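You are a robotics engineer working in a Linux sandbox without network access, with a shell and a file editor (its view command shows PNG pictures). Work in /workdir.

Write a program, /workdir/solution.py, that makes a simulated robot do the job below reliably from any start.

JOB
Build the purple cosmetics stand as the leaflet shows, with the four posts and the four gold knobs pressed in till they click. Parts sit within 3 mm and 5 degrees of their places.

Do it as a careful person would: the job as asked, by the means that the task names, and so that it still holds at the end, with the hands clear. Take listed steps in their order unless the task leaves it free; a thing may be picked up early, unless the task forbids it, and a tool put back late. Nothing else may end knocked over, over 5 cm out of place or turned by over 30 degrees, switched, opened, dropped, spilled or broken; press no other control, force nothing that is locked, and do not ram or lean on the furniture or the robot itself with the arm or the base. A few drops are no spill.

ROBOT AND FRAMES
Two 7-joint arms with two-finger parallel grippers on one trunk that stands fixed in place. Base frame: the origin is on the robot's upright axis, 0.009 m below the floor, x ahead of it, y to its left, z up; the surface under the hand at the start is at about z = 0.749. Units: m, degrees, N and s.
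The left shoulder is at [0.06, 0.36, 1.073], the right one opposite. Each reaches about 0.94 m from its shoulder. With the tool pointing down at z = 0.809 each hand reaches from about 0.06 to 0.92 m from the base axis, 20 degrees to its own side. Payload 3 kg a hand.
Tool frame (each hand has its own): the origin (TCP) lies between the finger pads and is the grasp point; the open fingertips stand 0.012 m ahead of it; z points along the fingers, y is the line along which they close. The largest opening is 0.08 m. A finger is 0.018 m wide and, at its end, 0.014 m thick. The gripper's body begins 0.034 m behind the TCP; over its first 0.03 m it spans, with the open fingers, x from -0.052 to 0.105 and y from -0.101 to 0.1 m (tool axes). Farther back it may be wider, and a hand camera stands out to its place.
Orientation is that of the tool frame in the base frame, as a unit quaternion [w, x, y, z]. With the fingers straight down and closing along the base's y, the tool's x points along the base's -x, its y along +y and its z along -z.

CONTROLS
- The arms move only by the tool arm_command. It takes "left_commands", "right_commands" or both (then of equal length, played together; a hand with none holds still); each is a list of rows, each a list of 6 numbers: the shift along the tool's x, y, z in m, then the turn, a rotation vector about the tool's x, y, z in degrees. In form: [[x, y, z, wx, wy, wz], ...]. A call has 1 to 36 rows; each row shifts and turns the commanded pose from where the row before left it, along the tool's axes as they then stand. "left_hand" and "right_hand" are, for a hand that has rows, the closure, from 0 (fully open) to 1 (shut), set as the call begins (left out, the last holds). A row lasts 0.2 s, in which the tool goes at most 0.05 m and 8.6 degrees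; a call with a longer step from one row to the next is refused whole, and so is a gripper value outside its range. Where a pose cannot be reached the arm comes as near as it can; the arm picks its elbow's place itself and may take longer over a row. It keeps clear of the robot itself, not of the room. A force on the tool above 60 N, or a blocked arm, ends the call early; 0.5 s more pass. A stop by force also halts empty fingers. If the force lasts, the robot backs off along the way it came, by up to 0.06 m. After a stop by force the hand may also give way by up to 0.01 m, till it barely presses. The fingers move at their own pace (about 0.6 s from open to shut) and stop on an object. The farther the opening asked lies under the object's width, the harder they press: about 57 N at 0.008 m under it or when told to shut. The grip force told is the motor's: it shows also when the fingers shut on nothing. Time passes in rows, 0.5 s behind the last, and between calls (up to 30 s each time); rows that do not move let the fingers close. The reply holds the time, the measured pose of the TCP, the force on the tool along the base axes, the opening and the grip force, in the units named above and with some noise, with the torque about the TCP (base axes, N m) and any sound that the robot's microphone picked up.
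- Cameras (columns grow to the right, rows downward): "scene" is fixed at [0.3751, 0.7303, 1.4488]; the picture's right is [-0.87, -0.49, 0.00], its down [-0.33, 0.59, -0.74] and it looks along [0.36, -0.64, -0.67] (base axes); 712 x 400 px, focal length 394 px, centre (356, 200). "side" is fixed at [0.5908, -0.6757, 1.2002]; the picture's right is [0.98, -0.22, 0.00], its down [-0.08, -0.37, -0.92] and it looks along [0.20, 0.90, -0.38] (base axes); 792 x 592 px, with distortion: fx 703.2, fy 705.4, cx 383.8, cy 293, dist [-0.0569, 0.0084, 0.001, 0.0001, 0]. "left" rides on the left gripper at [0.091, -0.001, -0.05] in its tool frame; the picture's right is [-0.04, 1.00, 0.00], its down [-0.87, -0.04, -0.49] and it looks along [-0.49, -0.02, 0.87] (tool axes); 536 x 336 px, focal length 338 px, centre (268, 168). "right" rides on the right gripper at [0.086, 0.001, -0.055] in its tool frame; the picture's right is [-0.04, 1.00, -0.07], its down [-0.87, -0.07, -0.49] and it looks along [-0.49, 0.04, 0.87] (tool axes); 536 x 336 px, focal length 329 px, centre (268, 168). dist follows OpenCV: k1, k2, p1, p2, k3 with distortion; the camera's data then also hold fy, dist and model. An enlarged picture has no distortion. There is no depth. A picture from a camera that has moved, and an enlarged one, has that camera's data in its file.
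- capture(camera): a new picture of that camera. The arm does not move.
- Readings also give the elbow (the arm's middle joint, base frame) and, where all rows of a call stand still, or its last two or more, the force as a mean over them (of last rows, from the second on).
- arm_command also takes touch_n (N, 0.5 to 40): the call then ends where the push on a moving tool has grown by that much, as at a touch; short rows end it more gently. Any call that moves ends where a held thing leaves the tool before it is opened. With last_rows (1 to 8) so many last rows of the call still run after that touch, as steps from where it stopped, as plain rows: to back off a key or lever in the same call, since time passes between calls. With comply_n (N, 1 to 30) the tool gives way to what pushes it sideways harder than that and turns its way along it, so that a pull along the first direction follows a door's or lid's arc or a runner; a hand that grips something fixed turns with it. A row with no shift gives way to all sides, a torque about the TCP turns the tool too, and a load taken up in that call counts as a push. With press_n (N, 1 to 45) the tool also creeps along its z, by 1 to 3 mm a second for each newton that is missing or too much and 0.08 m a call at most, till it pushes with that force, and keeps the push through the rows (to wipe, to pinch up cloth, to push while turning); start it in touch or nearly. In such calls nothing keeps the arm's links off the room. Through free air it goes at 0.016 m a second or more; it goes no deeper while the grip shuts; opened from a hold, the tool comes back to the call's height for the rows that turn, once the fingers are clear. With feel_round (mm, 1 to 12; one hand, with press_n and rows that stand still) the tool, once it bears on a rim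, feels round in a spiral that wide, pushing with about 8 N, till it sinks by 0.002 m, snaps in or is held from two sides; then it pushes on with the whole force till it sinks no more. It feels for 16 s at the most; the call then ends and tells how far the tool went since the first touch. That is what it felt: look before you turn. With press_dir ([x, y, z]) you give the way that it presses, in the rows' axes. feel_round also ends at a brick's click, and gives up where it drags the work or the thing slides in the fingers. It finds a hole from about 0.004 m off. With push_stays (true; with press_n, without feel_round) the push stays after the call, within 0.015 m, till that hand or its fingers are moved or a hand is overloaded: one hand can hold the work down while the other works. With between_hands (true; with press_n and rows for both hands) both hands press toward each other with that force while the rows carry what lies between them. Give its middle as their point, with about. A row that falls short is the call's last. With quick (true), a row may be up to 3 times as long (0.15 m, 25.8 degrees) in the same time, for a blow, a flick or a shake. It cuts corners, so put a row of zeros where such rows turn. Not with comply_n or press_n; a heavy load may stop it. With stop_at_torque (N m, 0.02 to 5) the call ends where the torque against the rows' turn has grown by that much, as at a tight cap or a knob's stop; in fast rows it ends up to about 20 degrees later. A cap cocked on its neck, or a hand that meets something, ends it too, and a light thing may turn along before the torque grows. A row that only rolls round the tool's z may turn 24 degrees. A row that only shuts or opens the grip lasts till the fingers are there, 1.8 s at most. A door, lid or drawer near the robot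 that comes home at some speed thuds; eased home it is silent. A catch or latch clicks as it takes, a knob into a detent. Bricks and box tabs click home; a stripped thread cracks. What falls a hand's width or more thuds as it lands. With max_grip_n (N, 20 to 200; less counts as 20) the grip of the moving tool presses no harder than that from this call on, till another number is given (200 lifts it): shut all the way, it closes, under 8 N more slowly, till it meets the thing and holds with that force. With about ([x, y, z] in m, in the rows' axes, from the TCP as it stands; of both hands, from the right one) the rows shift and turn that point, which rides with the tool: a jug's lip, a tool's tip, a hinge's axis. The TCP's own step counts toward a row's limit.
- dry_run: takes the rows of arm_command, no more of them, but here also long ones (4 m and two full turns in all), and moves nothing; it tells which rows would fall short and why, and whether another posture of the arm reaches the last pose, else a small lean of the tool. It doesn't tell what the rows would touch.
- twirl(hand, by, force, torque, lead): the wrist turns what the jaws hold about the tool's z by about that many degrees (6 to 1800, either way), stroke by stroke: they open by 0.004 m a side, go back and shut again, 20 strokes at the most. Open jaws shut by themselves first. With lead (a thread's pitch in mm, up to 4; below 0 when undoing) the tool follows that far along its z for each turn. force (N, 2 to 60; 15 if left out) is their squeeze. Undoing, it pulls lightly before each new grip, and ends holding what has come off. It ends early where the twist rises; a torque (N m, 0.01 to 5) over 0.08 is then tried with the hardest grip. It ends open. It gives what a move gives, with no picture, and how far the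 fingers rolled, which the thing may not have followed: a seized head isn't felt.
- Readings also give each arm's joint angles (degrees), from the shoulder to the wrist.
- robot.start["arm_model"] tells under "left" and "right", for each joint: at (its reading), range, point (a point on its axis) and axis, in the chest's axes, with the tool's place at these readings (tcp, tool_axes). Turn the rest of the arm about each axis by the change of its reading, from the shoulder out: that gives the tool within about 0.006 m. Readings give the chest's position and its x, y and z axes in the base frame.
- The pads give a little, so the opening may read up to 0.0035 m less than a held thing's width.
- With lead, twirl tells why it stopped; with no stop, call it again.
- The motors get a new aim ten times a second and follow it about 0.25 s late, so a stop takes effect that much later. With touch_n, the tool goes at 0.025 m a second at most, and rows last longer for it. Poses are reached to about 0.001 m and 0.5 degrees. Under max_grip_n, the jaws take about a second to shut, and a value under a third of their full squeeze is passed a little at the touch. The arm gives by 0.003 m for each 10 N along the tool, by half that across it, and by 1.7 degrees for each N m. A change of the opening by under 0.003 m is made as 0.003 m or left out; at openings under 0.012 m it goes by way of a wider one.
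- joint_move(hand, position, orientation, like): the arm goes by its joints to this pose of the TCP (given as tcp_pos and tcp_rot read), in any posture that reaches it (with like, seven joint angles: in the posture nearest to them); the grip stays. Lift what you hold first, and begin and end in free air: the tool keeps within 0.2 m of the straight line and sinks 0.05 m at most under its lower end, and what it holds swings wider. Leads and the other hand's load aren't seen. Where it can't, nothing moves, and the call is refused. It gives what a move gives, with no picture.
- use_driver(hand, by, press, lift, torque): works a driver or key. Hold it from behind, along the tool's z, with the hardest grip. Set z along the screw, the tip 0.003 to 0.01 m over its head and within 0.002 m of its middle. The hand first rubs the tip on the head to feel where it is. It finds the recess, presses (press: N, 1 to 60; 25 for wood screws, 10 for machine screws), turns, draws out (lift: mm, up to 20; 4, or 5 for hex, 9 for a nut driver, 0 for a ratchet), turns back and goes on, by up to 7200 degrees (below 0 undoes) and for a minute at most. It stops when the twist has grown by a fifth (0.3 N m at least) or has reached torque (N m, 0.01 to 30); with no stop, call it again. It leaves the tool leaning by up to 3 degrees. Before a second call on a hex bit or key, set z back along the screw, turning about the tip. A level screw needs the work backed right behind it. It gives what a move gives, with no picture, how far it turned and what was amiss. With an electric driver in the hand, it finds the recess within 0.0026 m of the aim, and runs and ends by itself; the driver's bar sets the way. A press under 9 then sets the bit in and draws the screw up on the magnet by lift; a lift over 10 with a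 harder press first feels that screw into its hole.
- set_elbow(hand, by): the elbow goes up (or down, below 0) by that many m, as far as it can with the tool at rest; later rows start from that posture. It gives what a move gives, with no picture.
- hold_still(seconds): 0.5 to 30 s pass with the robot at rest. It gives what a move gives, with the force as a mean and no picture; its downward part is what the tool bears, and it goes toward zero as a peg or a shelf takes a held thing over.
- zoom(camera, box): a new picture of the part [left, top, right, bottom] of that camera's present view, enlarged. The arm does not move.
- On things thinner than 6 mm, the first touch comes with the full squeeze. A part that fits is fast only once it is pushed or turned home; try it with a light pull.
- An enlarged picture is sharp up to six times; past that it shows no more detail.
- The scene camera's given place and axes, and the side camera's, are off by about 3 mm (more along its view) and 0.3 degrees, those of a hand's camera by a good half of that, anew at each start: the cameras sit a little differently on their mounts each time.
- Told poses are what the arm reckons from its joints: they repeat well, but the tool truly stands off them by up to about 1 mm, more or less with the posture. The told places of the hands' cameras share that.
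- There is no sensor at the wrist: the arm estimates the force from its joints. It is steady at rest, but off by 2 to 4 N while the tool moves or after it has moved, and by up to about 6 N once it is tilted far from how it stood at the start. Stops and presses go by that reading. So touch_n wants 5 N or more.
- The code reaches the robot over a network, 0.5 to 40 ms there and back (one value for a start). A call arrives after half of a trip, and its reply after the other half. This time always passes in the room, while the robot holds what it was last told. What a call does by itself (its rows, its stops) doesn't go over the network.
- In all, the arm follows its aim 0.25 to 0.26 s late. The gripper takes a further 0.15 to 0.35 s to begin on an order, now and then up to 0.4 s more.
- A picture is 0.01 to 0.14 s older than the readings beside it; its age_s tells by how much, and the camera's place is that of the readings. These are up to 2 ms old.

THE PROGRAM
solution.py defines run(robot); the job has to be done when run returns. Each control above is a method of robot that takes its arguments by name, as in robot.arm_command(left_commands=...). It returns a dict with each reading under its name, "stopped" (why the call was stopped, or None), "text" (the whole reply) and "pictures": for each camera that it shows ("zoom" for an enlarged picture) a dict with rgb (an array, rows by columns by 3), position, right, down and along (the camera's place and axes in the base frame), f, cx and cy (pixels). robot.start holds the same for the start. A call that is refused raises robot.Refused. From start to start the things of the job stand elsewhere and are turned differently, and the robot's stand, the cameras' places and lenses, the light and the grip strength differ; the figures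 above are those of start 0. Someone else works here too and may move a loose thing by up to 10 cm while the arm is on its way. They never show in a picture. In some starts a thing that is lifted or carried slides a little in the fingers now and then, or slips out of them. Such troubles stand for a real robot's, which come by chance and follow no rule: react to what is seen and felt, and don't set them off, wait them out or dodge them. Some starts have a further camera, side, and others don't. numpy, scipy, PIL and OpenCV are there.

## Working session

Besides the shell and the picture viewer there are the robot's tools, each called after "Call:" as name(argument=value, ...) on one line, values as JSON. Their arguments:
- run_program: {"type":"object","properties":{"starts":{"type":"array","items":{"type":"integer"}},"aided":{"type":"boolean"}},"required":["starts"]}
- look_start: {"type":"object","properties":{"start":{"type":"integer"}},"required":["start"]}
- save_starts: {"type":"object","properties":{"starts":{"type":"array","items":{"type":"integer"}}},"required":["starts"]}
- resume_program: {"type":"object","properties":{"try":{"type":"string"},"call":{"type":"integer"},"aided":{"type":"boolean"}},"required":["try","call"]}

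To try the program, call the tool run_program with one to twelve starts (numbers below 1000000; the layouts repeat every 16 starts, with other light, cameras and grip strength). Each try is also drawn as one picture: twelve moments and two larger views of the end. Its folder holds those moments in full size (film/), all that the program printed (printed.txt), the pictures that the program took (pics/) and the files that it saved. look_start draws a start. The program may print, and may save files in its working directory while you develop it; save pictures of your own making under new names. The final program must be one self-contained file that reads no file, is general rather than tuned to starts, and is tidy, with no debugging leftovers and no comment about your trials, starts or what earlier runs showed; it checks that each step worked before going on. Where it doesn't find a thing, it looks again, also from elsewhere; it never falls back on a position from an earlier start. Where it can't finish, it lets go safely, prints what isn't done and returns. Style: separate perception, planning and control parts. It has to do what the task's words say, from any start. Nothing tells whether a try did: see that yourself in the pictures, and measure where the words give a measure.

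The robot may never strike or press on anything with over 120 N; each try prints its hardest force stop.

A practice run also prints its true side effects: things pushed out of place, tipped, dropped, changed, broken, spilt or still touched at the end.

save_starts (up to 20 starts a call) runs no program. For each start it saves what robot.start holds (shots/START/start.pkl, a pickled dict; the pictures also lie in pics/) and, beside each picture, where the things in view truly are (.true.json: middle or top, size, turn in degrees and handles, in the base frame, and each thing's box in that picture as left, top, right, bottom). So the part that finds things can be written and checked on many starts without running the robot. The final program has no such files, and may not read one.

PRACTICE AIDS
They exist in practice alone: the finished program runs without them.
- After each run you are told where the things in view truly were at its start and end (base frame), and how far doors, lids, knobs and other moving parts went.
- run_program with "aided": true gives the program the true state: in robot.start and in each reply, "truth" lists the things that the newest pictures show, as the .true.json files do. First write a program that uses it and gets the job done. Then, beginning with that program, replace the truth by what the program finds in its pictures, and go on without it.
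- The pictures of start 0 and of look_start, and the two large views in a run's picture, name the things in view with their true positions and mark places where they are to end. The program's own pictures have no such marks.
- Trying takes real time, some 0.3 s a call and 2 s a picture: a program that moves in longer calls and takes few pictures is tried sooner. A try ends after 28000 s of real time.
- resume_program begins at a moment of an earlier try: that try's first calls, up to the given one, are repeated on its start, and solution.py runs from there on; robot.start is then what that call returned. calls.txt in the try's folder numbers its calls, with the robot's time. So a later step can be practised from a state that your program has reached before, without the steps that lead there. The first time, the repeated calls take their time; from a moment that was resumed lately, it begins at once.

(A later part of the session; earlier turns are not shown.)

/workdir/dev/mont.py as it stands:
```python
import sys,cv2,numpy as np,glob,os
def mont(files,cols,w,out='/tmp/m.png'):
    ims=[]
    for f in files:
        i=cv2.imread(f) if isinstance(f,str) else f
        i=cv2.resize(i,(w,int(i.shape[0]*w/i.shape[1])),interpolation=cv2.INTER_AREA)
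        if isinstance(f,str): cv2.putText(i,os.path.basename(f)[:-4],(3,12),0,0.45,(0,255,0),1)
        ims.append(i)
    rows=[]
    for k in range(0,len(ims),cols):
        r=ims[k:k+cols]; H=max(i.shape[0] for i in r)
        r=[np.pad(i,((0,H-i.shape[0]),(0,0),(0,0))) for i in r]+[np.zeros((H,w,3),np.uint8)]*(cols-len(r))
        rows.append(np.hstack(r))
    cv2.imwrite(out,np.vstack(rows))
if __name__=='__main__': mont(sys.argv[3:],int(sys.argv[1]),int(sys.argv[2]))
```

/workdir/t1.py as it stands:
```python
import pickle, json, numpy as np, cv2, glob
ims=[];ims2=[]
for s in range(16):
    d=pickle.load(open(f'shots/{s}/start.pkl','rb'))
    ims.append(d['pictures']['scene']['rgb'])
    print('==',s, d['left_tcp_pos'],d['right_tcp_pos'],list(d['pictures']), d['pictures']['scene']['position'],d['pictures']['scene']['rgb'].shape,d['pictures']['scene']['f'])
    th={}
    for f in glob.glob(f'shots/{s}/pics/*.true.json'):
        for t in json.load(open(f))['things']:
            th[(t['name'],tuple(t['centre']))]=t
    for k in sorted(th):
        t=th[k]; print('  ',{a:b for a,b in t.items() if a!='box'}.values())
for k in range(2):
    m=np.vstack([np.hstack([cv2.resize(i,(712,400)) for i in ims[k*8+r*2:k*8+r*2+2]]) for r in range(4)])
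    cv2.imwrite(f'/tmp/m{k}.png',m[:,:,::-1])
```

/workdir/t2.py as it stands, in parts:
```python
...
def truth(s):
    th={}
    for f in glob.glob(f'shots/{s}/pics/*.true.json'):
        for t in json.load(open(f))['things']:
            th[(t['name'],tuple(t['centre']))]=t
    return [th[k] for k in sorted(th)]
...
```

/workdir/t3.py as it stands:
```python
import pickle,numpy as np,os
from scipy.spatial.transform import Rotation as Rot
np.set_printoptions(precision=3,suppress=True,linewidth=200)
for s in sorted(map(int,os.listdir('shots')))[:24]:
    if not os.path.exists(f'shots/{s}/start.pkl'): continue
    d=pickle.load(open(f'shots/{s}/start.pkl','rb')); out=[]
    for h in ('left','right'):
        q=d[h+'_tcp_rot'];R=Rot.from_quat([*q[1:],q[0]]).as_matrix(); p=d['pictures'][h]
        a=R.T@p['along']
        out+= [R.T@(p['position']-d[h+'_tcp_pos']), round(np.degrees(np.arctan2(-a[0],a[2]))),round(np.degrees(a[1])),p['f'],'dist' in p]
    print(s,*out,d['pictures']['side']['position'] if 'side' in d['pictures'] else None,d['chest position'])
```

View /workdir/start0/pics/000_scene.png

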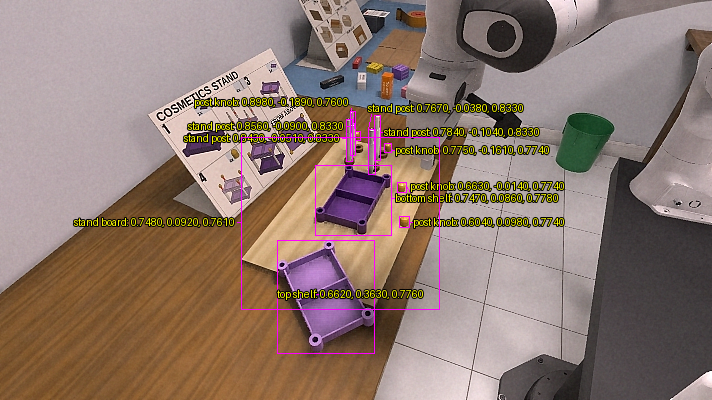

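```bash
cd /workdir && cat t2.py; cat dev/e5.py; ls shots/0 shots/0/pics; python -c "
import json
print(json.dumps(json.load(open('shots/0/pics/000_scene.true.json')))[:2500])
import pickle
s=pickle.load(open('shots/0/start.pkl','rb'))
print(s.keys()); print(s['arm_model'])
"
```

```text
import pickle, json, numpy as np, cv2, glob,sys,os
def truth(s):
    th={}
    for f in glob.glob(f'shots/{s}/pics/*.true.json'):
        for t in json.load(open(f))['things']:
            th[(t['name'],tuple(t['centre']))]=t
    return [th[k] for k in sorted(th)]
if __name__=='__main__':
  for s in map(int,sys.argv[1:]):
    d=pickle.load(open(f'shots/{s}/start.pkl','rb'))
    print('==',s, d['left_tcp_pos'],d['right_tcp_pos'],list(d['pictures']), d['pictures']['scene']['position'],d['pictures']['scene']['f'],d['pictures']['left']['f'],d['pictures']['right']['f'])
    for t in truth(s):
        print('  ',*[b for a,b in t.items() if a!='box'])
def run(robot):
    b=B(robot); sc=1.025
    pics={}
    for c in ('left','right','scene','side'): pics[c]=b.cap(c)
    b.last=robot.hold_still(seconds=0.5); robot.start=dict(b.last,pictures=pics)
    def tr(*names):
        b.cap('scene')
        print([(t['centre'],t['tilt'],t['foot_top_z']) for t in b.truth if t['name'] in names])
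    h='right'
    b.cmd(h,[[0,0,-0.007,0,0,0]]); b.grip(h,0.04); b.go(h,[0.68,-0.158,1.0])
    knobs=[[0.563, -0.269, 0.775],[0.843, -0.446, 0.775],[0.62, -0.376, 0.775],[0.528, -0.473, 0.761]]
    posts=[[0.655, -0.05],[0.765, -0.082],[0.71, -0.267],[0.6, -0.234]]
    for n in (1,2,3):
        k=np.array(knobs[n]); print('KNOB',n)
        b.go(h,[*k[:2],1.0 if n>1 else 0.97],tool(0),grip=0.04); b.go(h,k+[0,0,0.06],tool(0)); b.zoom(h,k,0.02,'knob'); b.go(h,k+[0,0,0.005],tool(0),step=0.015,still=1); b.show(h)
        b.grip(h,0,max_grip_n=20); b.grip(h,0,max_grip_n=200); b.show(h)
        b.go(h,[k[0]-0.02,k[1],0.99],tool(0)); b.cap(h,'held');
        if n==1:
            b.go(h,[0.66,-0.25,1.1],tool(-60)); b.go(h,[0.66,-0.2,1.1],tool(-80,-60)); b.zoom('side',[0.66,-0.2,1.1],0.02,'under');b.go(h,[0.66,-0.25,1.1],tool(-60))
        b.cap('scene'); p=min([np.array(t['centre']) for t in b.truth if t['name']=='stand post'],key=lambda q:np.linalg.norm(q[:2]-posts[n-1])); p[2]=0.9315
        p+=[[0,0,0],[0.0015,0,0],[0,0.003,0]][n-1]; print(p)
        b.go(h,p+[0,0,0.07],tool(0)); b.go(h,p+[0,0,0.02],tool(0),still=2); b.show(h); b.zoom('side',p,0.04,'hover'); b.cap(h,'hover')
        for i in range(24):
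            b.cmd(h,[[0,0,0.002,0,0,0],[0]*6,[0]*6]); b.show(h,i)
            if b.last['right_mean force'][2]>30 or 'heard' in b.last: break
        if 'heard' not in b.last:
            b.cmd(h,[[0]*6]*3,press_n=30,feel_round=5); b.show(h)
        b.cmd(h,[[0,0,-0.003,0,0,0]]); b.grip(h,0.04); b.go(h,p+[0,0,0.07],tool(0)); tr('post knob')
    b.dump()
shots/0:
pics
start.pkl

shots/0/pics:
000_left.json
000_left.png
000_left.true.json
000_right.json
000_right.png
000_right.true.json
000_scene.json
000_scene.png
000_scene.true.json
000_side.json
000_side.png
000_side.true.json
{"time_s": 0.0, "things": [{"name": "bottom shelf", "centre": [0.747, 0.086, 0.778], "size": [0.203, 0.13, 0.031], "yaw": 98.0, "tilt": 0, "foot_top_z": [0.762, 0.793], "box": [315, 165, 391, 235]}, {"name": "top shelf", "centre": [0.662, 0.363, 0.776], "size": [0.203, 0.129, 0.031], "yaw": 146.0, "tilt": 6, "foot_top_z": [0.748, 0.804], "box": [277, 240, 374, 353]}, {"name": "stand post", "centre": [0.767, -0.038, 0.833], "size": [0.017, 0.017, 0.142], "yaw": 163.0, "tilt": 0, "foot_top_z": [0.762, 0.904], "box": [368, 129, 375, 174]}, {"name": "stand post", "centre": [0.843, -0.051, 0.833], "size": [0.017, 0.017, 0.142], "yaw": 30.0, "tilt": 0, "foot_top_z": [0.762, 0.904], "box": [346, 119, 352, 161]}, {"name": "stand post", "centre": [0.784, -0.104, 0.833], "size": [0.017, 0.017, 0.142], "yaw": -14.0, "tilt": 0, "foot_top_z": [0.762, 0.904], "box": [374, 115, 380, 160]}, {"name": "stand post", "centre": [0.856, -0.09, 0.833], "size": [0.017, 0.017, 0.142], "yaw": 120.0, "tilt": 0, "foot_top_z": [0.762, 0.904], "box": [350, 111, 355, 155]}, {"name": "post knob", "centre": [0.775, -0.161, 0.774], "size": [0.021, 0.021, 0.023], "yaw": 152.0, "tilt": 0, "foot_top_z": [0.762, 0.785], "box": [384, 143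, 391, 152]}, {"name": "post knob", "centre": [0.898, -0.189, 0.76], "size": [0.021, 0.021, 0.023], "yaw": -170.0, "tilt": 0, "foot_top_z": [0.749, 0.772], "box": [355, 131, 360, 140]}, {"name": "post knob", "centre": [0.604, 0.098, 0.774], "size": [0.021, 0.021, 0.023], "yaw": -69.0, "tilt": 0, "foot_top_z": [0.762, 0.785], "box": [399, 216, 409, 227]}, {"name": "post knob", "centre": [0.663, -0.014, 0.774], "size": [0.021, 0.021, 0.023], "yaw": 154.0, "tilt": 0, "foot_top_z": [0.762, 0.785], "box": [397, 182, 406, 192]}, {"name": "stand board", "centre": [0.748, 0.092, 0.761], "size": [0.527, 0.316, 0.025], "yaw": -83.0, "tilt": 0, "foot_top_z": [0.749, 0.774], "box": [241, 137, 439, 309]}]}
dict_keys(['stopped', 'text', 't', 'left_tcp_pos', 'left_tcp_rot', 'left_wrist_force', 'left_ft_torque', 'left_gripper_width', 'left_grasp_force', 'left_joint angles', 'left_elbow', 'right_tcp_pos', 'right_tcp_rot', 'right_wrist_force', 'right_ft_torque', 'right_gripper_width', 'right_grasp_force', 'right_joint angles', 'right_elbow', 'chest position', 'chest axes', 'pictures', 'arm_model'])
{'left': {'at': [10.99, -11.68, 6.98, 129.56, 1.57, 61.99, 17.05], 'range': [[-164.0, 164.0], [-99.0, 99.0], [-164.0, 164.0], [6.0, 174.0], [-164.0, 164.0], [-33.0, 179.0], [-209.0, 119.0]], 'point': [[0.06, 0.36, 0.0], [0.06, 0.36, 0.0], [-0.0028, 0.3722, 0.3095], [0.074, 0.3471, 0.326], [0.4345, 0.2339, 0.2188], [0.4345, 0.2339, 0.2188], [0.5188, 0.2081, 0.1119]], 'axis': [[0.0, 0.0, -1.0], [0.1906, 0.9817, 0.0], [0.1987, -0.0386, -0.9793], [0.306, 0.9517, 0.0246], [-0.8444, 0.2594, 0.4688], [0.2938, 0.9559, 0.0004], [-0.0009, -0.0001, 1.0]], 'slides': [False, False, False, False, False, False, False], 'tcp': [0.5188, 0.2081, 0.0119], 'tool_axes': [[-1.0, 0.0007, -0.0009], [0.0007, 1.0, 0.0001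], [0.0009, 0.0001, -1.0]]}, 'right': {'at': [9.16, 6.07, 5.3, 111.96, -0.6, 61.99, 14.71], 'range': [[-164.0, 164.0], [-99.0, 99.0], [-164.0, 164.0], [6.0, 174.0], [-164.0, 164.0], [-33.0, 179.0], [-209.0, 119.0]], 'point': [[0.06, -0.36, 0.0], [0.06, -0.36, 0.0], [0.093, -0.3547, 0.3142], [0.1724, -0.3342, 0.3056], [0.538, -0.239, 0.1981], [0.538, -0.239, 0.1981], [0.6231, -0.2166, 0.0911]], 'axis': [[0.0, 0.0, 1.0], [-0.1592, 0.9873, 0.0], [0.1043, 0.0168, 0.9944], [-0.2492, 0.9684, 0.0098], [0.8539, 0.2245, -0.4694], [-0.254, 0.9672, 0.0006], [0.0001, 0.0006, -1.0]], 'slides': [False, False, False, False, False, False, False], 'tcp': [0.6231, -0.2165, -0.0089], 'tool_axes': [[-1.0, 0.0, -0.0001], [0.0, 1.0, 0.0006], [0.0001, 0.0006, -1.0]]}}
```

```bash
cd /workdir && python dev/mont.py 4 490 $(for i in $(seq 0 15); do ls shots/$i/pics/*side.png; done)
```

```text
(no output)
```

View /tmp/m.png

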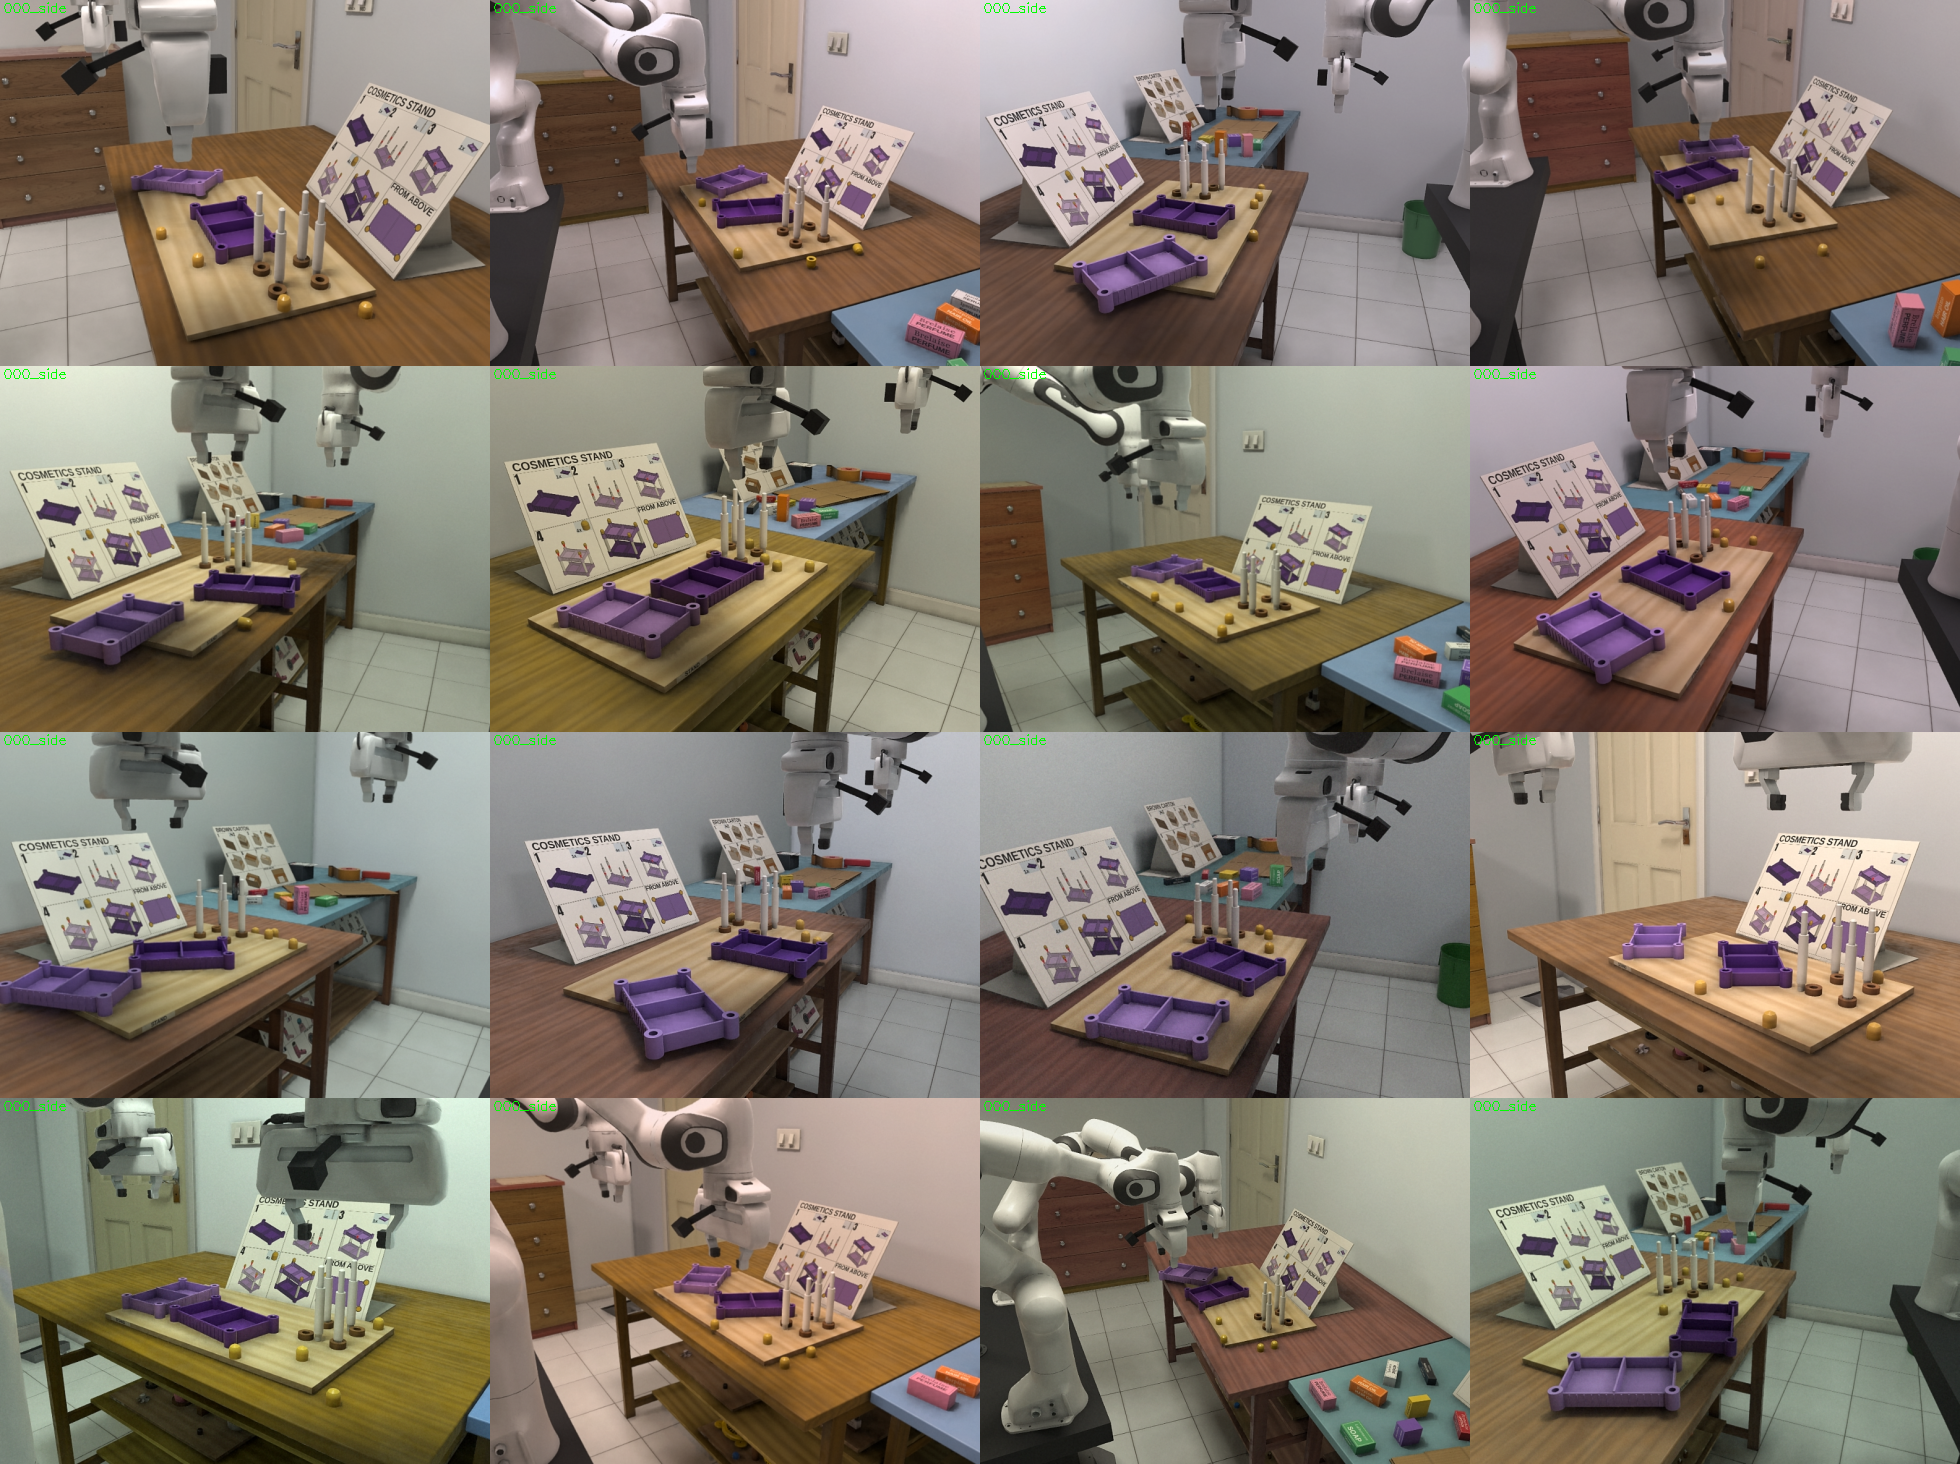

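```bash
cd /workdir && df -h . /tmp | tail -2; du -sh runs/*; ls runs/010_start12 runs/010_start12/pics | head -40; head -5 runs/010_start12/calls.txt; cat runs/010_start12/pics/$(ls runs/010_start12/pics | grep json | tail -1); python - <<'E'
import pickle,numpy as np
from t2 import truth
s=pickle.load(open('runs/010_start12/shots.pkl','rb'))
print(s[-1]['state'])
print({k:v for k,v in s[-1].items() if k not in('rgb','state','truth')})
print(pickle.load(open('shots/3/start.pkl','rb'))['text'][:600])
for i in range(16):
    T=truth(i); b=[t for t in T if t['name']=='stand board'][0]
    print(i,sorted(set(t['name'] for t in T)-{'stand board','post knob','stand post','top shelf','bottom shelf'}))
E
```

```text
/dev/vda        252G  1.8G   80G   3% /
/dev/vda        252G  1.8G   80G   3% /
12M	runs/003_start0
59M	runs/004_start14
44M	runs/005_start12
16M	runs/006_start12
20M	runs/007_start12
25M	runs/008_start12
27M	runs/009_start12
42M	runs/010_start12
runs/010_start12:
calls.txt
film
film.png
pics
printed.txt
shots.pkl
solution.py
v000_left_.png
v001_right_.png
v002_scene_.png
v003_side_.png
v004_right_knob.png
v005_right_held.png
v006_side_under.png
v007_scene_.png
v008_side_hover.png
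v009_right_hover.png
v010_scene_.png
v011_right_knob.png
v012_right_held.png
v013_scene_.png
v014_side_hover.png
v015_right_hover.png
v016_scene_.png
v017_right_knob.png
v018_right_held.png
v019_scene_.png
v020_side_hover.png
v021_right_hover.png
v022_scene_.png

runs/010_start12/pics:
223_zoom.json
223_zoom.png
224_left.json
224_left.png
225_right.json
225_right.png
226_scene.json
1 2.5 s arm_command
2 4.8 s arm_command
3 6.4 s arm_command
4 6.4 s capture
5 8.1 s arm_command
{"position": [0.8401, -1.0377, 1.7555], "right": [0.9606, 0.2781, 0.0], "down": [0.2052, -0.7089, -0.6748], "along": [-0.1876, 0.6482, -0.738], "f": 549.5, "cx": 356.0, "cy": 200.0, "age_s": 0.045}{'stopped': None, 't': 324.4, 'left_tcp_pos': [0.5495, 0.3995, 1.0496], 'left_tcp_rot': [0.0, 0.706, 0.708, 0.0], 'left_wrist_force': [-1.2, 1.7, -1.6], 'left_ft_torque': [-0.18, -0.02, -0.19], 'left_gripper_width': 0.0248, 'left_grasp_force': 0.0, 'left_joint angles': [2.2, -8.3, -6.6, 131.4, -1.1, 56.9, -93.5], 'left_elbow': [0.0962, 0.3679, 1.3979], 'right_tcp_pos': [0.7086, -0.2627, 0.9907], 'right_tcp_rot': [-0.008, -0.002, 1.0, -0.001], 'right_wrist_force': [-0.2, -0.8, -0.2], 'right_ft_torque': [0.07, 0.01, -0.07], 'right_gripper_width': 0.0403, 'right_grasp_force': 0.0, 'right_joint angles': [29.7, 25.3, -24.4, 98.1, 11.8, 60.0, 1.1], 'right_elbow': [0.2531, -0.2892, 1.3271], "right joints allow a turn about the tool's z of": [140.0, -220.0]}
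{'position': array([ 0.8401, -1.0377,  1.7555]), 'right': array([0.9606, 0.2781, 0.    ]), 'down': array([ 0.2052, -0.7089, -0.6748]), 'along': array([-0.1876,  0.6482, -0.738 ]), 'f': 549.5, 'cx': 356.0, 'cy': 200.0, 'age_s': 0.045, 'cam': 'scene', 'tag': ''}
t: 0.0
left_tcp_pos: [0.628, 0.2907, 1.0395]
left_tcp_rot: [0.0, 0.0, 1.0, 0.0]
left_wrist_force: [0.0, 0.0, 0.0]
left_ft_torque: [0.0, 0.0, 0.0]
left_gripper_width: 0.0801
left_grasp_force: 0.1
left_joint angles: [5.0, 5.9, 2.0, 116.0, -0.3, 58.2, 7.1]
left_elbow: [0.1739, 0.347, 1.3789]
right_tcp_pos: [0.558, -0.2498, 1.0715]
right_tcp_rot: [0.0, 0.0, 1.0, 0.0]
right_wrist_force: [0.0, 0.0, 0.0]
right_ft_torque: [0.0, 0.0, 0.0]
right_gripper_width: 0.0801
right_grasp_force: 0.1
right_joint angles: [6.7, -6.3, 5.6, 125.9, 0.7, 60.4, 12.0]
right_elbow: [0.1052, -0.347, 1.396]
chest position: [
0 []
1 []
2 []
3 []
4 ['perfume box']
5 []
6 []
7 []
8 []
9 []
10 []Traceback (most recent call last):
  File "<stdin>", line 8, in <module>
IndexError: list index out of range
```

```bash
cd /workdir && python - <<'E'
import pickle,numpy as np
for r in ('004_start14','005_start12','009_start12','010_start12'):
    s=pickle.load(open(f'runs/{r}/shots.pkl','rb'))
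    seen=set()
    for p in s:
        st=p['state']
        for h in('left','right'):
            k=(h,tuple(np.round(st[h+'_tcp_pos'],1)),tuple(np.round(st[h+'_tcp_rot'],1)))
            if k not in seen: seen.add(k); print(r[:3],h,st[h+'_tcp_pos'],st[h+'_tcp_rot'],st[h+'_joint angles'])
    for p in s:
        for t in p['truth'] or []:
            if 'leaf' in t['name'] or 'board' in t['name']:
                if t['name'] not in seen: seen.add(t['name']); print(t)
E
```

```text
004 left [0.4995, 0.3497, 1.0489] [0.001, 0.0, 1.0, 0.0] [7.1, -17.2, -5.5, 140.6, -1.9, 56.4, 2.9]
004 right [0.6998, -0.1003, 0.9699] [-0.001, 0.001, 1.0, 0.0] [10.3, 31.3, 14.4, 90.3, -8.5, 59.6, 27.1]
004 right [0.6995, -0.0998, 0.9699] [-0.001, 0.707, -0.707, 0.003] [-0.7, 33.4, 28.2, 90.4, -17.8, 60.4, -57.7]
004 right [0.6999, -0.0999, 0.9698] [-0.003, 0.709, 0.705, 0.001] [22.0, 30.4, 0.1, 90.5, 0.3, 59.1, 112.2]
004 left [0.4992, 0.3503, 1.0489] [0.0, -0.001, 1.0, 0.0] [7.0, -17.2, -5.5, 140.7, -1.9, 56.4, 2.9]
004 right [0.6999, -0.0988, 0.9701] [0.0, 0.909, 0.416, 0.003] [73.9, 85.1, -98.5, 85.4, 85.9, 98.5, 118.6]
004 right [0.6555, -0.0324, 0.9765] [0.001, 0.004, 1.0, -0.001] [83.0, 78.3, -93.4, 88.1, 78.2, 93.6, -5.4]
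004 right [0.6856, -0.0041, 0.9768] [-0.001, 0.715, 0.699, 0.003] [-16.9, 79.4, 92.8, 76.3, -80.4, 94.8, -208.6]
004 right [0.6857, -0.0046, 0.9315] [-0.001, 0.712, 0.702, 0.003] [-17.8, 84.0, 92.0, 78.4, -84.5, 92.8, -208.3]
004 right [0.5954, -0.0971, 1.0] [-0.001, 0.712, 0.702, 0.003] [-41.0, 80.5, 100.8, 107.5, -77.7, 96.9, -201.0]
{'name': 'stand board', 'centre': [0.763, -0.08, 0.759], 'size': [0.549, 0.329, 0.026], 'yaw': -96.0, 'tilt': 0, 'foot_top_z': [0.746, 0.772]}
{'name': 'stand leaflet', 'centre': [1.026, -0.11, 0.878], 'size': [0.42, 0.193, 0.265], 'yaw': -96.0, 'tilt': 0, 'foot_top_z': [0.746, 1.011]}
005 left [0.5003, 0.3499, 1.0501] [-0.001, 0.0, 1.0, 0.0] [10.2, -17.2, -8.6, 140.3, -3.0, 56.8, 3.7]
005 right [0.7065, -0.4081, 0.9503] [0.002, 0.0, 1.0, 0.001] [-14.3, 24.8, 11.2, 103.4, -5.8, 52.2, -0.6]
005 right [0.7056, -0.4095, 0.8888] [-0.001, 0.0, 1.0, 0.0] [-13.6, 30.2, 10.1, 104.7, -7.1, 45.8, 0.1]
005 right [0.7624, -0.0797, 0.9261] [0.001, 0.0, 1.0, 0.0] [11.3, 48.0, 15.9, 69.1, -13.1, 64.5, 27.8]
005 left [0.5003, 0.3491, 1.05] [-0.001, 0.0, 1.0, 0.0] [10.3, -17.2, -8.5, 140.3, -3.0, 56.8, 3.7]
005 right [0.7624, -0.0798, 1.0502] [-0.002, 0.0, 1.0, 0.001] [11.5, 44.2, 17.9, 57.4, -12.4, 80.2, 26.7]
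005 right [0.6532, -0.0484, 0.9252] [0.0, 0.0, 1.0, 0.0] [8.7, 32.0, 22.0, 98.0, -14.4, 52.8, 36.4]
005 right [0.6537, -0.0495, 1.0505] [0.0, 0.0, 1.0, 0.0] [8.3, 24.0, 23.2, 90.8, -9.9, 67.3, 33.5]
005 right [0.7963, -0.3477, 0.9492] [0.0, 0.0, 1.0, 0.0] [-9.5, 41.8, 14.6, 76.1, -10.8, 63.4, 6.3]
005 right [0.7094, -0.2622, 0.9255] [0.0, 0.002, 1.0, -0.003] [-6.4, 29.0, 17.0, 101.6, -10.8, 51.1, 15.6]
005 right [0.7098, -0.263, 1.0505] [-0.003, 0.002, 1.0, 0.001] [-6.7, 20.9, 17.6, 94.2, -6.7, 66.2, 12.8]
005 right [0.8006, -0.3999, 0.9494] [0.004, -0.003, 1.0, -0.002] [-11.4, 42.3, 11.7, 74.7, -9.0, 63.4, 1.0]
005 right [0.5991, -0.234, 0.9255] [-0.002, -0.002, 1.0, 0.001] [-5.0, 13.1, 18.2, 125.7, -5.8, 42.2, 17.0]
005 left [0.4988, 0.35, 1.0507] [0.0, 0.0, 1.0, 0.0] [10.2, -17.2, -8.5, 140.3, -3.0, 56.8, 3.7]
005 right [0.5997, -0.234, 1.0513] [0.0, -0.002, 1.0, 0.0] [-5.1, 2.3, 18.4, 118.9, -0.8, 58.9, 13.6]
{'name': 'stand board', 'centre': [0.733, -0.175, 0.762], 'size': [0.564, 0.338, 0.027], 'yaw': -97.0, 'tilt': 0, 'foot_top_z': [0.749, 0.775]}
{'name': 'stand leaflet', 'centre': [0.998, -0.206, 0.881], 'size': [0.42, 0.193, 0.265], 'yaw': -97.0, 'tilt': 0, 'foot_top_z': [0.749, 1.014]}
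{'name': 'lamp board', 'centre': [0.865, -0.37, 0.53], 'size': [0.518, 0.311, 0.022], 'yaw': -99.0, 'tilt': 0, 'foot_top_z': [0.519, 0.54]}
009 left [0.7003, 0.1994, 1.0488] [0.001, 0.732, 0.681, 0.001] [12.8, 20.5, 1.5, 94.1, -0.5, 65.3, -79.7]
009 right [0.4987, -0.3989, 1.0503] [0.001, 0.001, 1.0, -0.001] [-10.0, -17.2, 4.9, 140.5, 1.6, 56.5, -6.2]
009 left [0.5493, 0.3992, 1.0498] [0.0, 0.706, 0.708, 0.0] [2.2, -8.4, -6.6, 131.4, -1.1, 56.9, -93.5]
009 right [0.6591, -0.051, 1.1003] [0.323, 0.584, 0.694, -0.27] [63.8, 44.4, -39.8, 64.7, -19.9, 96.4, 109.7]
009 right [0.6826, -0.1586, 0.9609] [-0.001, 0.144, 0.99, -0.001] [37.1, 26.4, -21.7, 100.9, 11.5, 55.1, 27.4]
009 right [0.6825, -0.1582, 0.9116] [-0.002, 0.144, 0.99, 0.0] [35.9, 30.4, -20.1, 102.3, 13.3, 49.8, 26.2]
{'name': 'stand board', 'centre': [0.733, -0.175, 0.762], 'size': [0.564, 0.338, 0.027], 'yaw': -97.0, 'tilt': 0, 'foot_top_z': [0.749, 0.775]}
{'name': 'stand leaflet', 'centre': [0.998, -0.206, 0.881], 'size': [0.42, 0.193, 0.265], 'yaw': -97.0, 'tilt': 0, 'foot_top_z': [0.749, 1.014]}
010 left [0.5486, 0.3994, 1.0499] [0.0, 0.706, 0.708, 0.0] [2.2, -8.4, -6.6, 131.4, -1.1, 56.9, -93.5]
010 right [0.6824, -0.1583, 0.912] [-0.002, 0.144, 0.99, 0.0] [35.9, 30.4, -20.1, 102.3, 13.3, 49.8, 26.2]
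010 right [0.8433, -0.4451, 0.8351] [-0.001, 0.0, 1.0, 0.003] [3.5, 65.3, -18.9, 52.3, 19.2, 65.1, -13.0]
010 right [0.8222, -0.4464, 0.9903] [0.0, 0.0, 1.0, -0.002] [5.0, 48.6, -19.8, 59.3, 15.1, 74.4, -12.5]
010 right [0.6601, -0.2005, 1.1008] [0.381, 0.558, 0.664, -0.321] [60.8, 27.2, -37.1, 93.0, -41.1, 85.7, 115.5]
010 right [0.6598, -0.2489, 1.0996] [-0.002, 0.498, 0.867, 0.0] [39.0, 11.3, -30.9, 101.5, 6.4, 69.0, 65.9]
010 right [0.6551, -0.0499, 0.9506] [0.001, 0.0, 1.0, -0.001] [41.8, 29.2, -16.5, 97.0, 9.5, 55.1, 21.8]
010 right [0.6539, -0.0512, 0.9862] [-0.007, 0.001, 1.0, 0.001] [41.1, 26.8, -16.1, 95.0, 8.8, 60.1, 22.2]
010 right [0.6206, -0.3772, 0.8352] [0.004, 0.002, 1.0, -0.003] [21.3, 25.9, -22.2, 124.8, 17.7, 31.8, -13.6]
010 right [0.5994, -0.3772, 0.9906] [0.001, 0.003, 1.0, 0.001] [24.8, 4.6, -27.0, 126.1, 2.8, 49.8, -3.6]
010 right [0.769, -0.0836, 0.9512] [0.002, 0.003, 1.0, 0.0] [31.5, 47.7, -16.1, 66.0, 12.7, 67.8, 16.0]
010 right [0.5282, -0.4728, 0.8211] [-0.002, -0.001, 1.0, 0.002] [16.7, 19.4, -27.3, 139.8, 21.9, 24.6, -29.4]
010 right [0.5071, -0.4736, 0.9895] [0.001, 0.001, 1.0, 0.002] [21.0, -10.3, -35.2, 141.3, -7.7, 47.3, -8.5]
010 right [0.7091, -0.2644, 0.9513] [0.0, 0.001, 1.0, 0.003] [29.8, 27.8, -24.4, 100.9, 14.0, 54.2, -0.2]
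{'name': 'stand board', 'centre': [0.733, -0.175, 0.762], 'size': [0.564, 0.338, 0.027], 'yaw': -97.0, 'tilt': 0, 'foot_top_z': [0.749, 0.775]}
{'name': 'stand leaflet', 'centre': [0.998, -0.206, 0.881], 'size': [0.42, 0.193, 0.265], 'yaw': -97.0, 'tilt': 0, 'foot_top_z': [0.749, 1.014]}
{'name': 'lamp board', 'centre': [0.865, -0.37, 0.53], 'size': [0.518, 0.311, 0.022], 'yaw': -99.0, 'tilt': 0, 'foot_top_z': [0.519, 0.54]}
```

```bash
cd /workdir && mv t1.py t3.py dev/ 2>/dev/null; mv t2.py dev/; sed -i "s#f'shots/#f'/workdir/shots/#g" dev/t2.py; cd dev; python - <<'E'
import numpy as np
from t2 import truth
for i in range(16):
    T={}
    for s in (i+16,i):
        for t in truth(s): T.setdefault(t['name'],{}).setdefault(s,[]).append(t)
    T={k:max(v.values(),key=len) for k,v in T.items()}
    if 'stand board' not in T: print(i,'no board'); continue
    b=T['stand board'][0]; a=np.radians(b['yaw']); R=np.array([[np.cos(a),np.sin(a)],[-np.sin(a),np.cos(a)]])
    f=lambda t:'(%d,%d)'%tuple(1000*R@(np.array(t['centre'][:2])-b['centre'][:2]))
    print(i,b['centre'][:2],b['yaw'],'B',f(T['bottom shelf'][0]),int(T['bottom shelf'][0]['yaw']-b['yaw'])%180,'T',*[f(t)+str(int(t['yaw']-b['yaw'])%180) for t in T.get('top shelf',[])],'P',*map(f,T['stand post']),'K',*map(f,T['post knob']),*[(k,f(v[0])) for k,v in T.items() if 'perf' in k])
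E
```

```text
0 [0.748, 0.092] -83.0 B (6,-1) 1 T (-278,-52)49 P (131,3) (199,11) (153,76) (194,84) K (-22,-142) (94,-97) (254,-4) (298,114)
1 [0.756, 0.034] -84.0 B (27,-32) 78 T (-223,4)111 P (145,15) (216,12) (148,58) (235,80) K (-94,-143) (231,-156) (336,21) (313,121)
2 [0.765, -0.053] -93.0 B (-2,-5) 85 T (-247,-20)144 P (224,-22) (150,0) (133,51) (188,64) K (-25,-166) (172,-135) (119,-134) (271,-120)
3 [0.735, 0.12] -84.0 B (-58,-104) 107 T (-255,13)87 P (163,-29) (236,-2) (186,64) (218,66) K (66,-154) (95,-83) (372,-85) (373,71)
4 [0.743, 0.074] -85.0 B (14,-113) 105 T (-256,-14)3 P (145,-20) (204,-17) (237,58) (151,75) K (-116,-180) (234,-122) (301,-95) (338,98) ('perfume box', '(596,26)')
5 [0.769, -0.099] -96.0 B (20,-19) 179 T (-187,0)97 P (259,-2) (164,0) (180,59) (259,82) K (218,-152) (179,-89) (197,-45) (269,43)
6 [0.764, -0.024] -88.0 B (-18,15) 176 T (-249,0)108 P (214,-10) (165,1) (228,59) (185,89) K (-22,-165) (90,-153) (275,-149) (227,-94)
7 [0.72, -0.228] -103.0 B (34,-5) 73 T (-204,26)69 P (230,-1) (189,-8) (224,58) (150,57) K (339,-92) (-27,-153) (269,-33) (355,23)
8 [0.776, 0.058] -86.0 B (0,-8) 136 T (-246,20)115 P (159,0) (229,1) (159,81) (253,87) K (223,-152) (257,-63) (314,-44) (291,1)
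9 [0.724, -0.065] -92.0 B (40,-101) 88 T (-273,-71)55 P (176,-25) (255,-20) (240,81) (167,81) K (157,-171) (189,-131) (281,-82) (257,109)
10 [0.707, 0.019] -84.0 B (33,-43) 72 T (-202,-13)94 P (142,-20) (209,17) (213,57) (154,76) K (154,-96) (232,-72) (256,-43) (300,169)
11 [0.771, -0.054] -93.0 B (-3,12) 138 T (-263,-31)140 P (133,-5) (223,1) (205,93) (136,95) K (187,-150) (21,-142) (300,-48) (206,130)
12 [0.733, -0.175] -97.0 B (-11,-53) 171 T (-222,-11)93 P (235,1) (190,5) (164,83) (215,93) K (320,-167) (114,-157) (213,-88) (255,142) ('perfume box', '(575,8)')
13 [0.748, -0.071] -89.0 B (26,-4) 60 T (-239,-6)133 P (179,-17) (236,1) (190,83) (235,83) K (75,-165) (309,-129) (217,-104) (305,-45)
14 [0.763, -0.08] -96.0 B (-38,-82) 101 T (-236,-134)48 P (251,-7) (182,9) (223,55) (136,78) K (253,-163) (145,-141) (320,-65) (321,-19)
15 [0.74, -0.099] -102.0 B (-14,-116) 19 T (-267,-67)115 P (218,-25) (180,6) (196,74) (128,79) K (357,-60) (257,-54) (26,13) (335,110)
```

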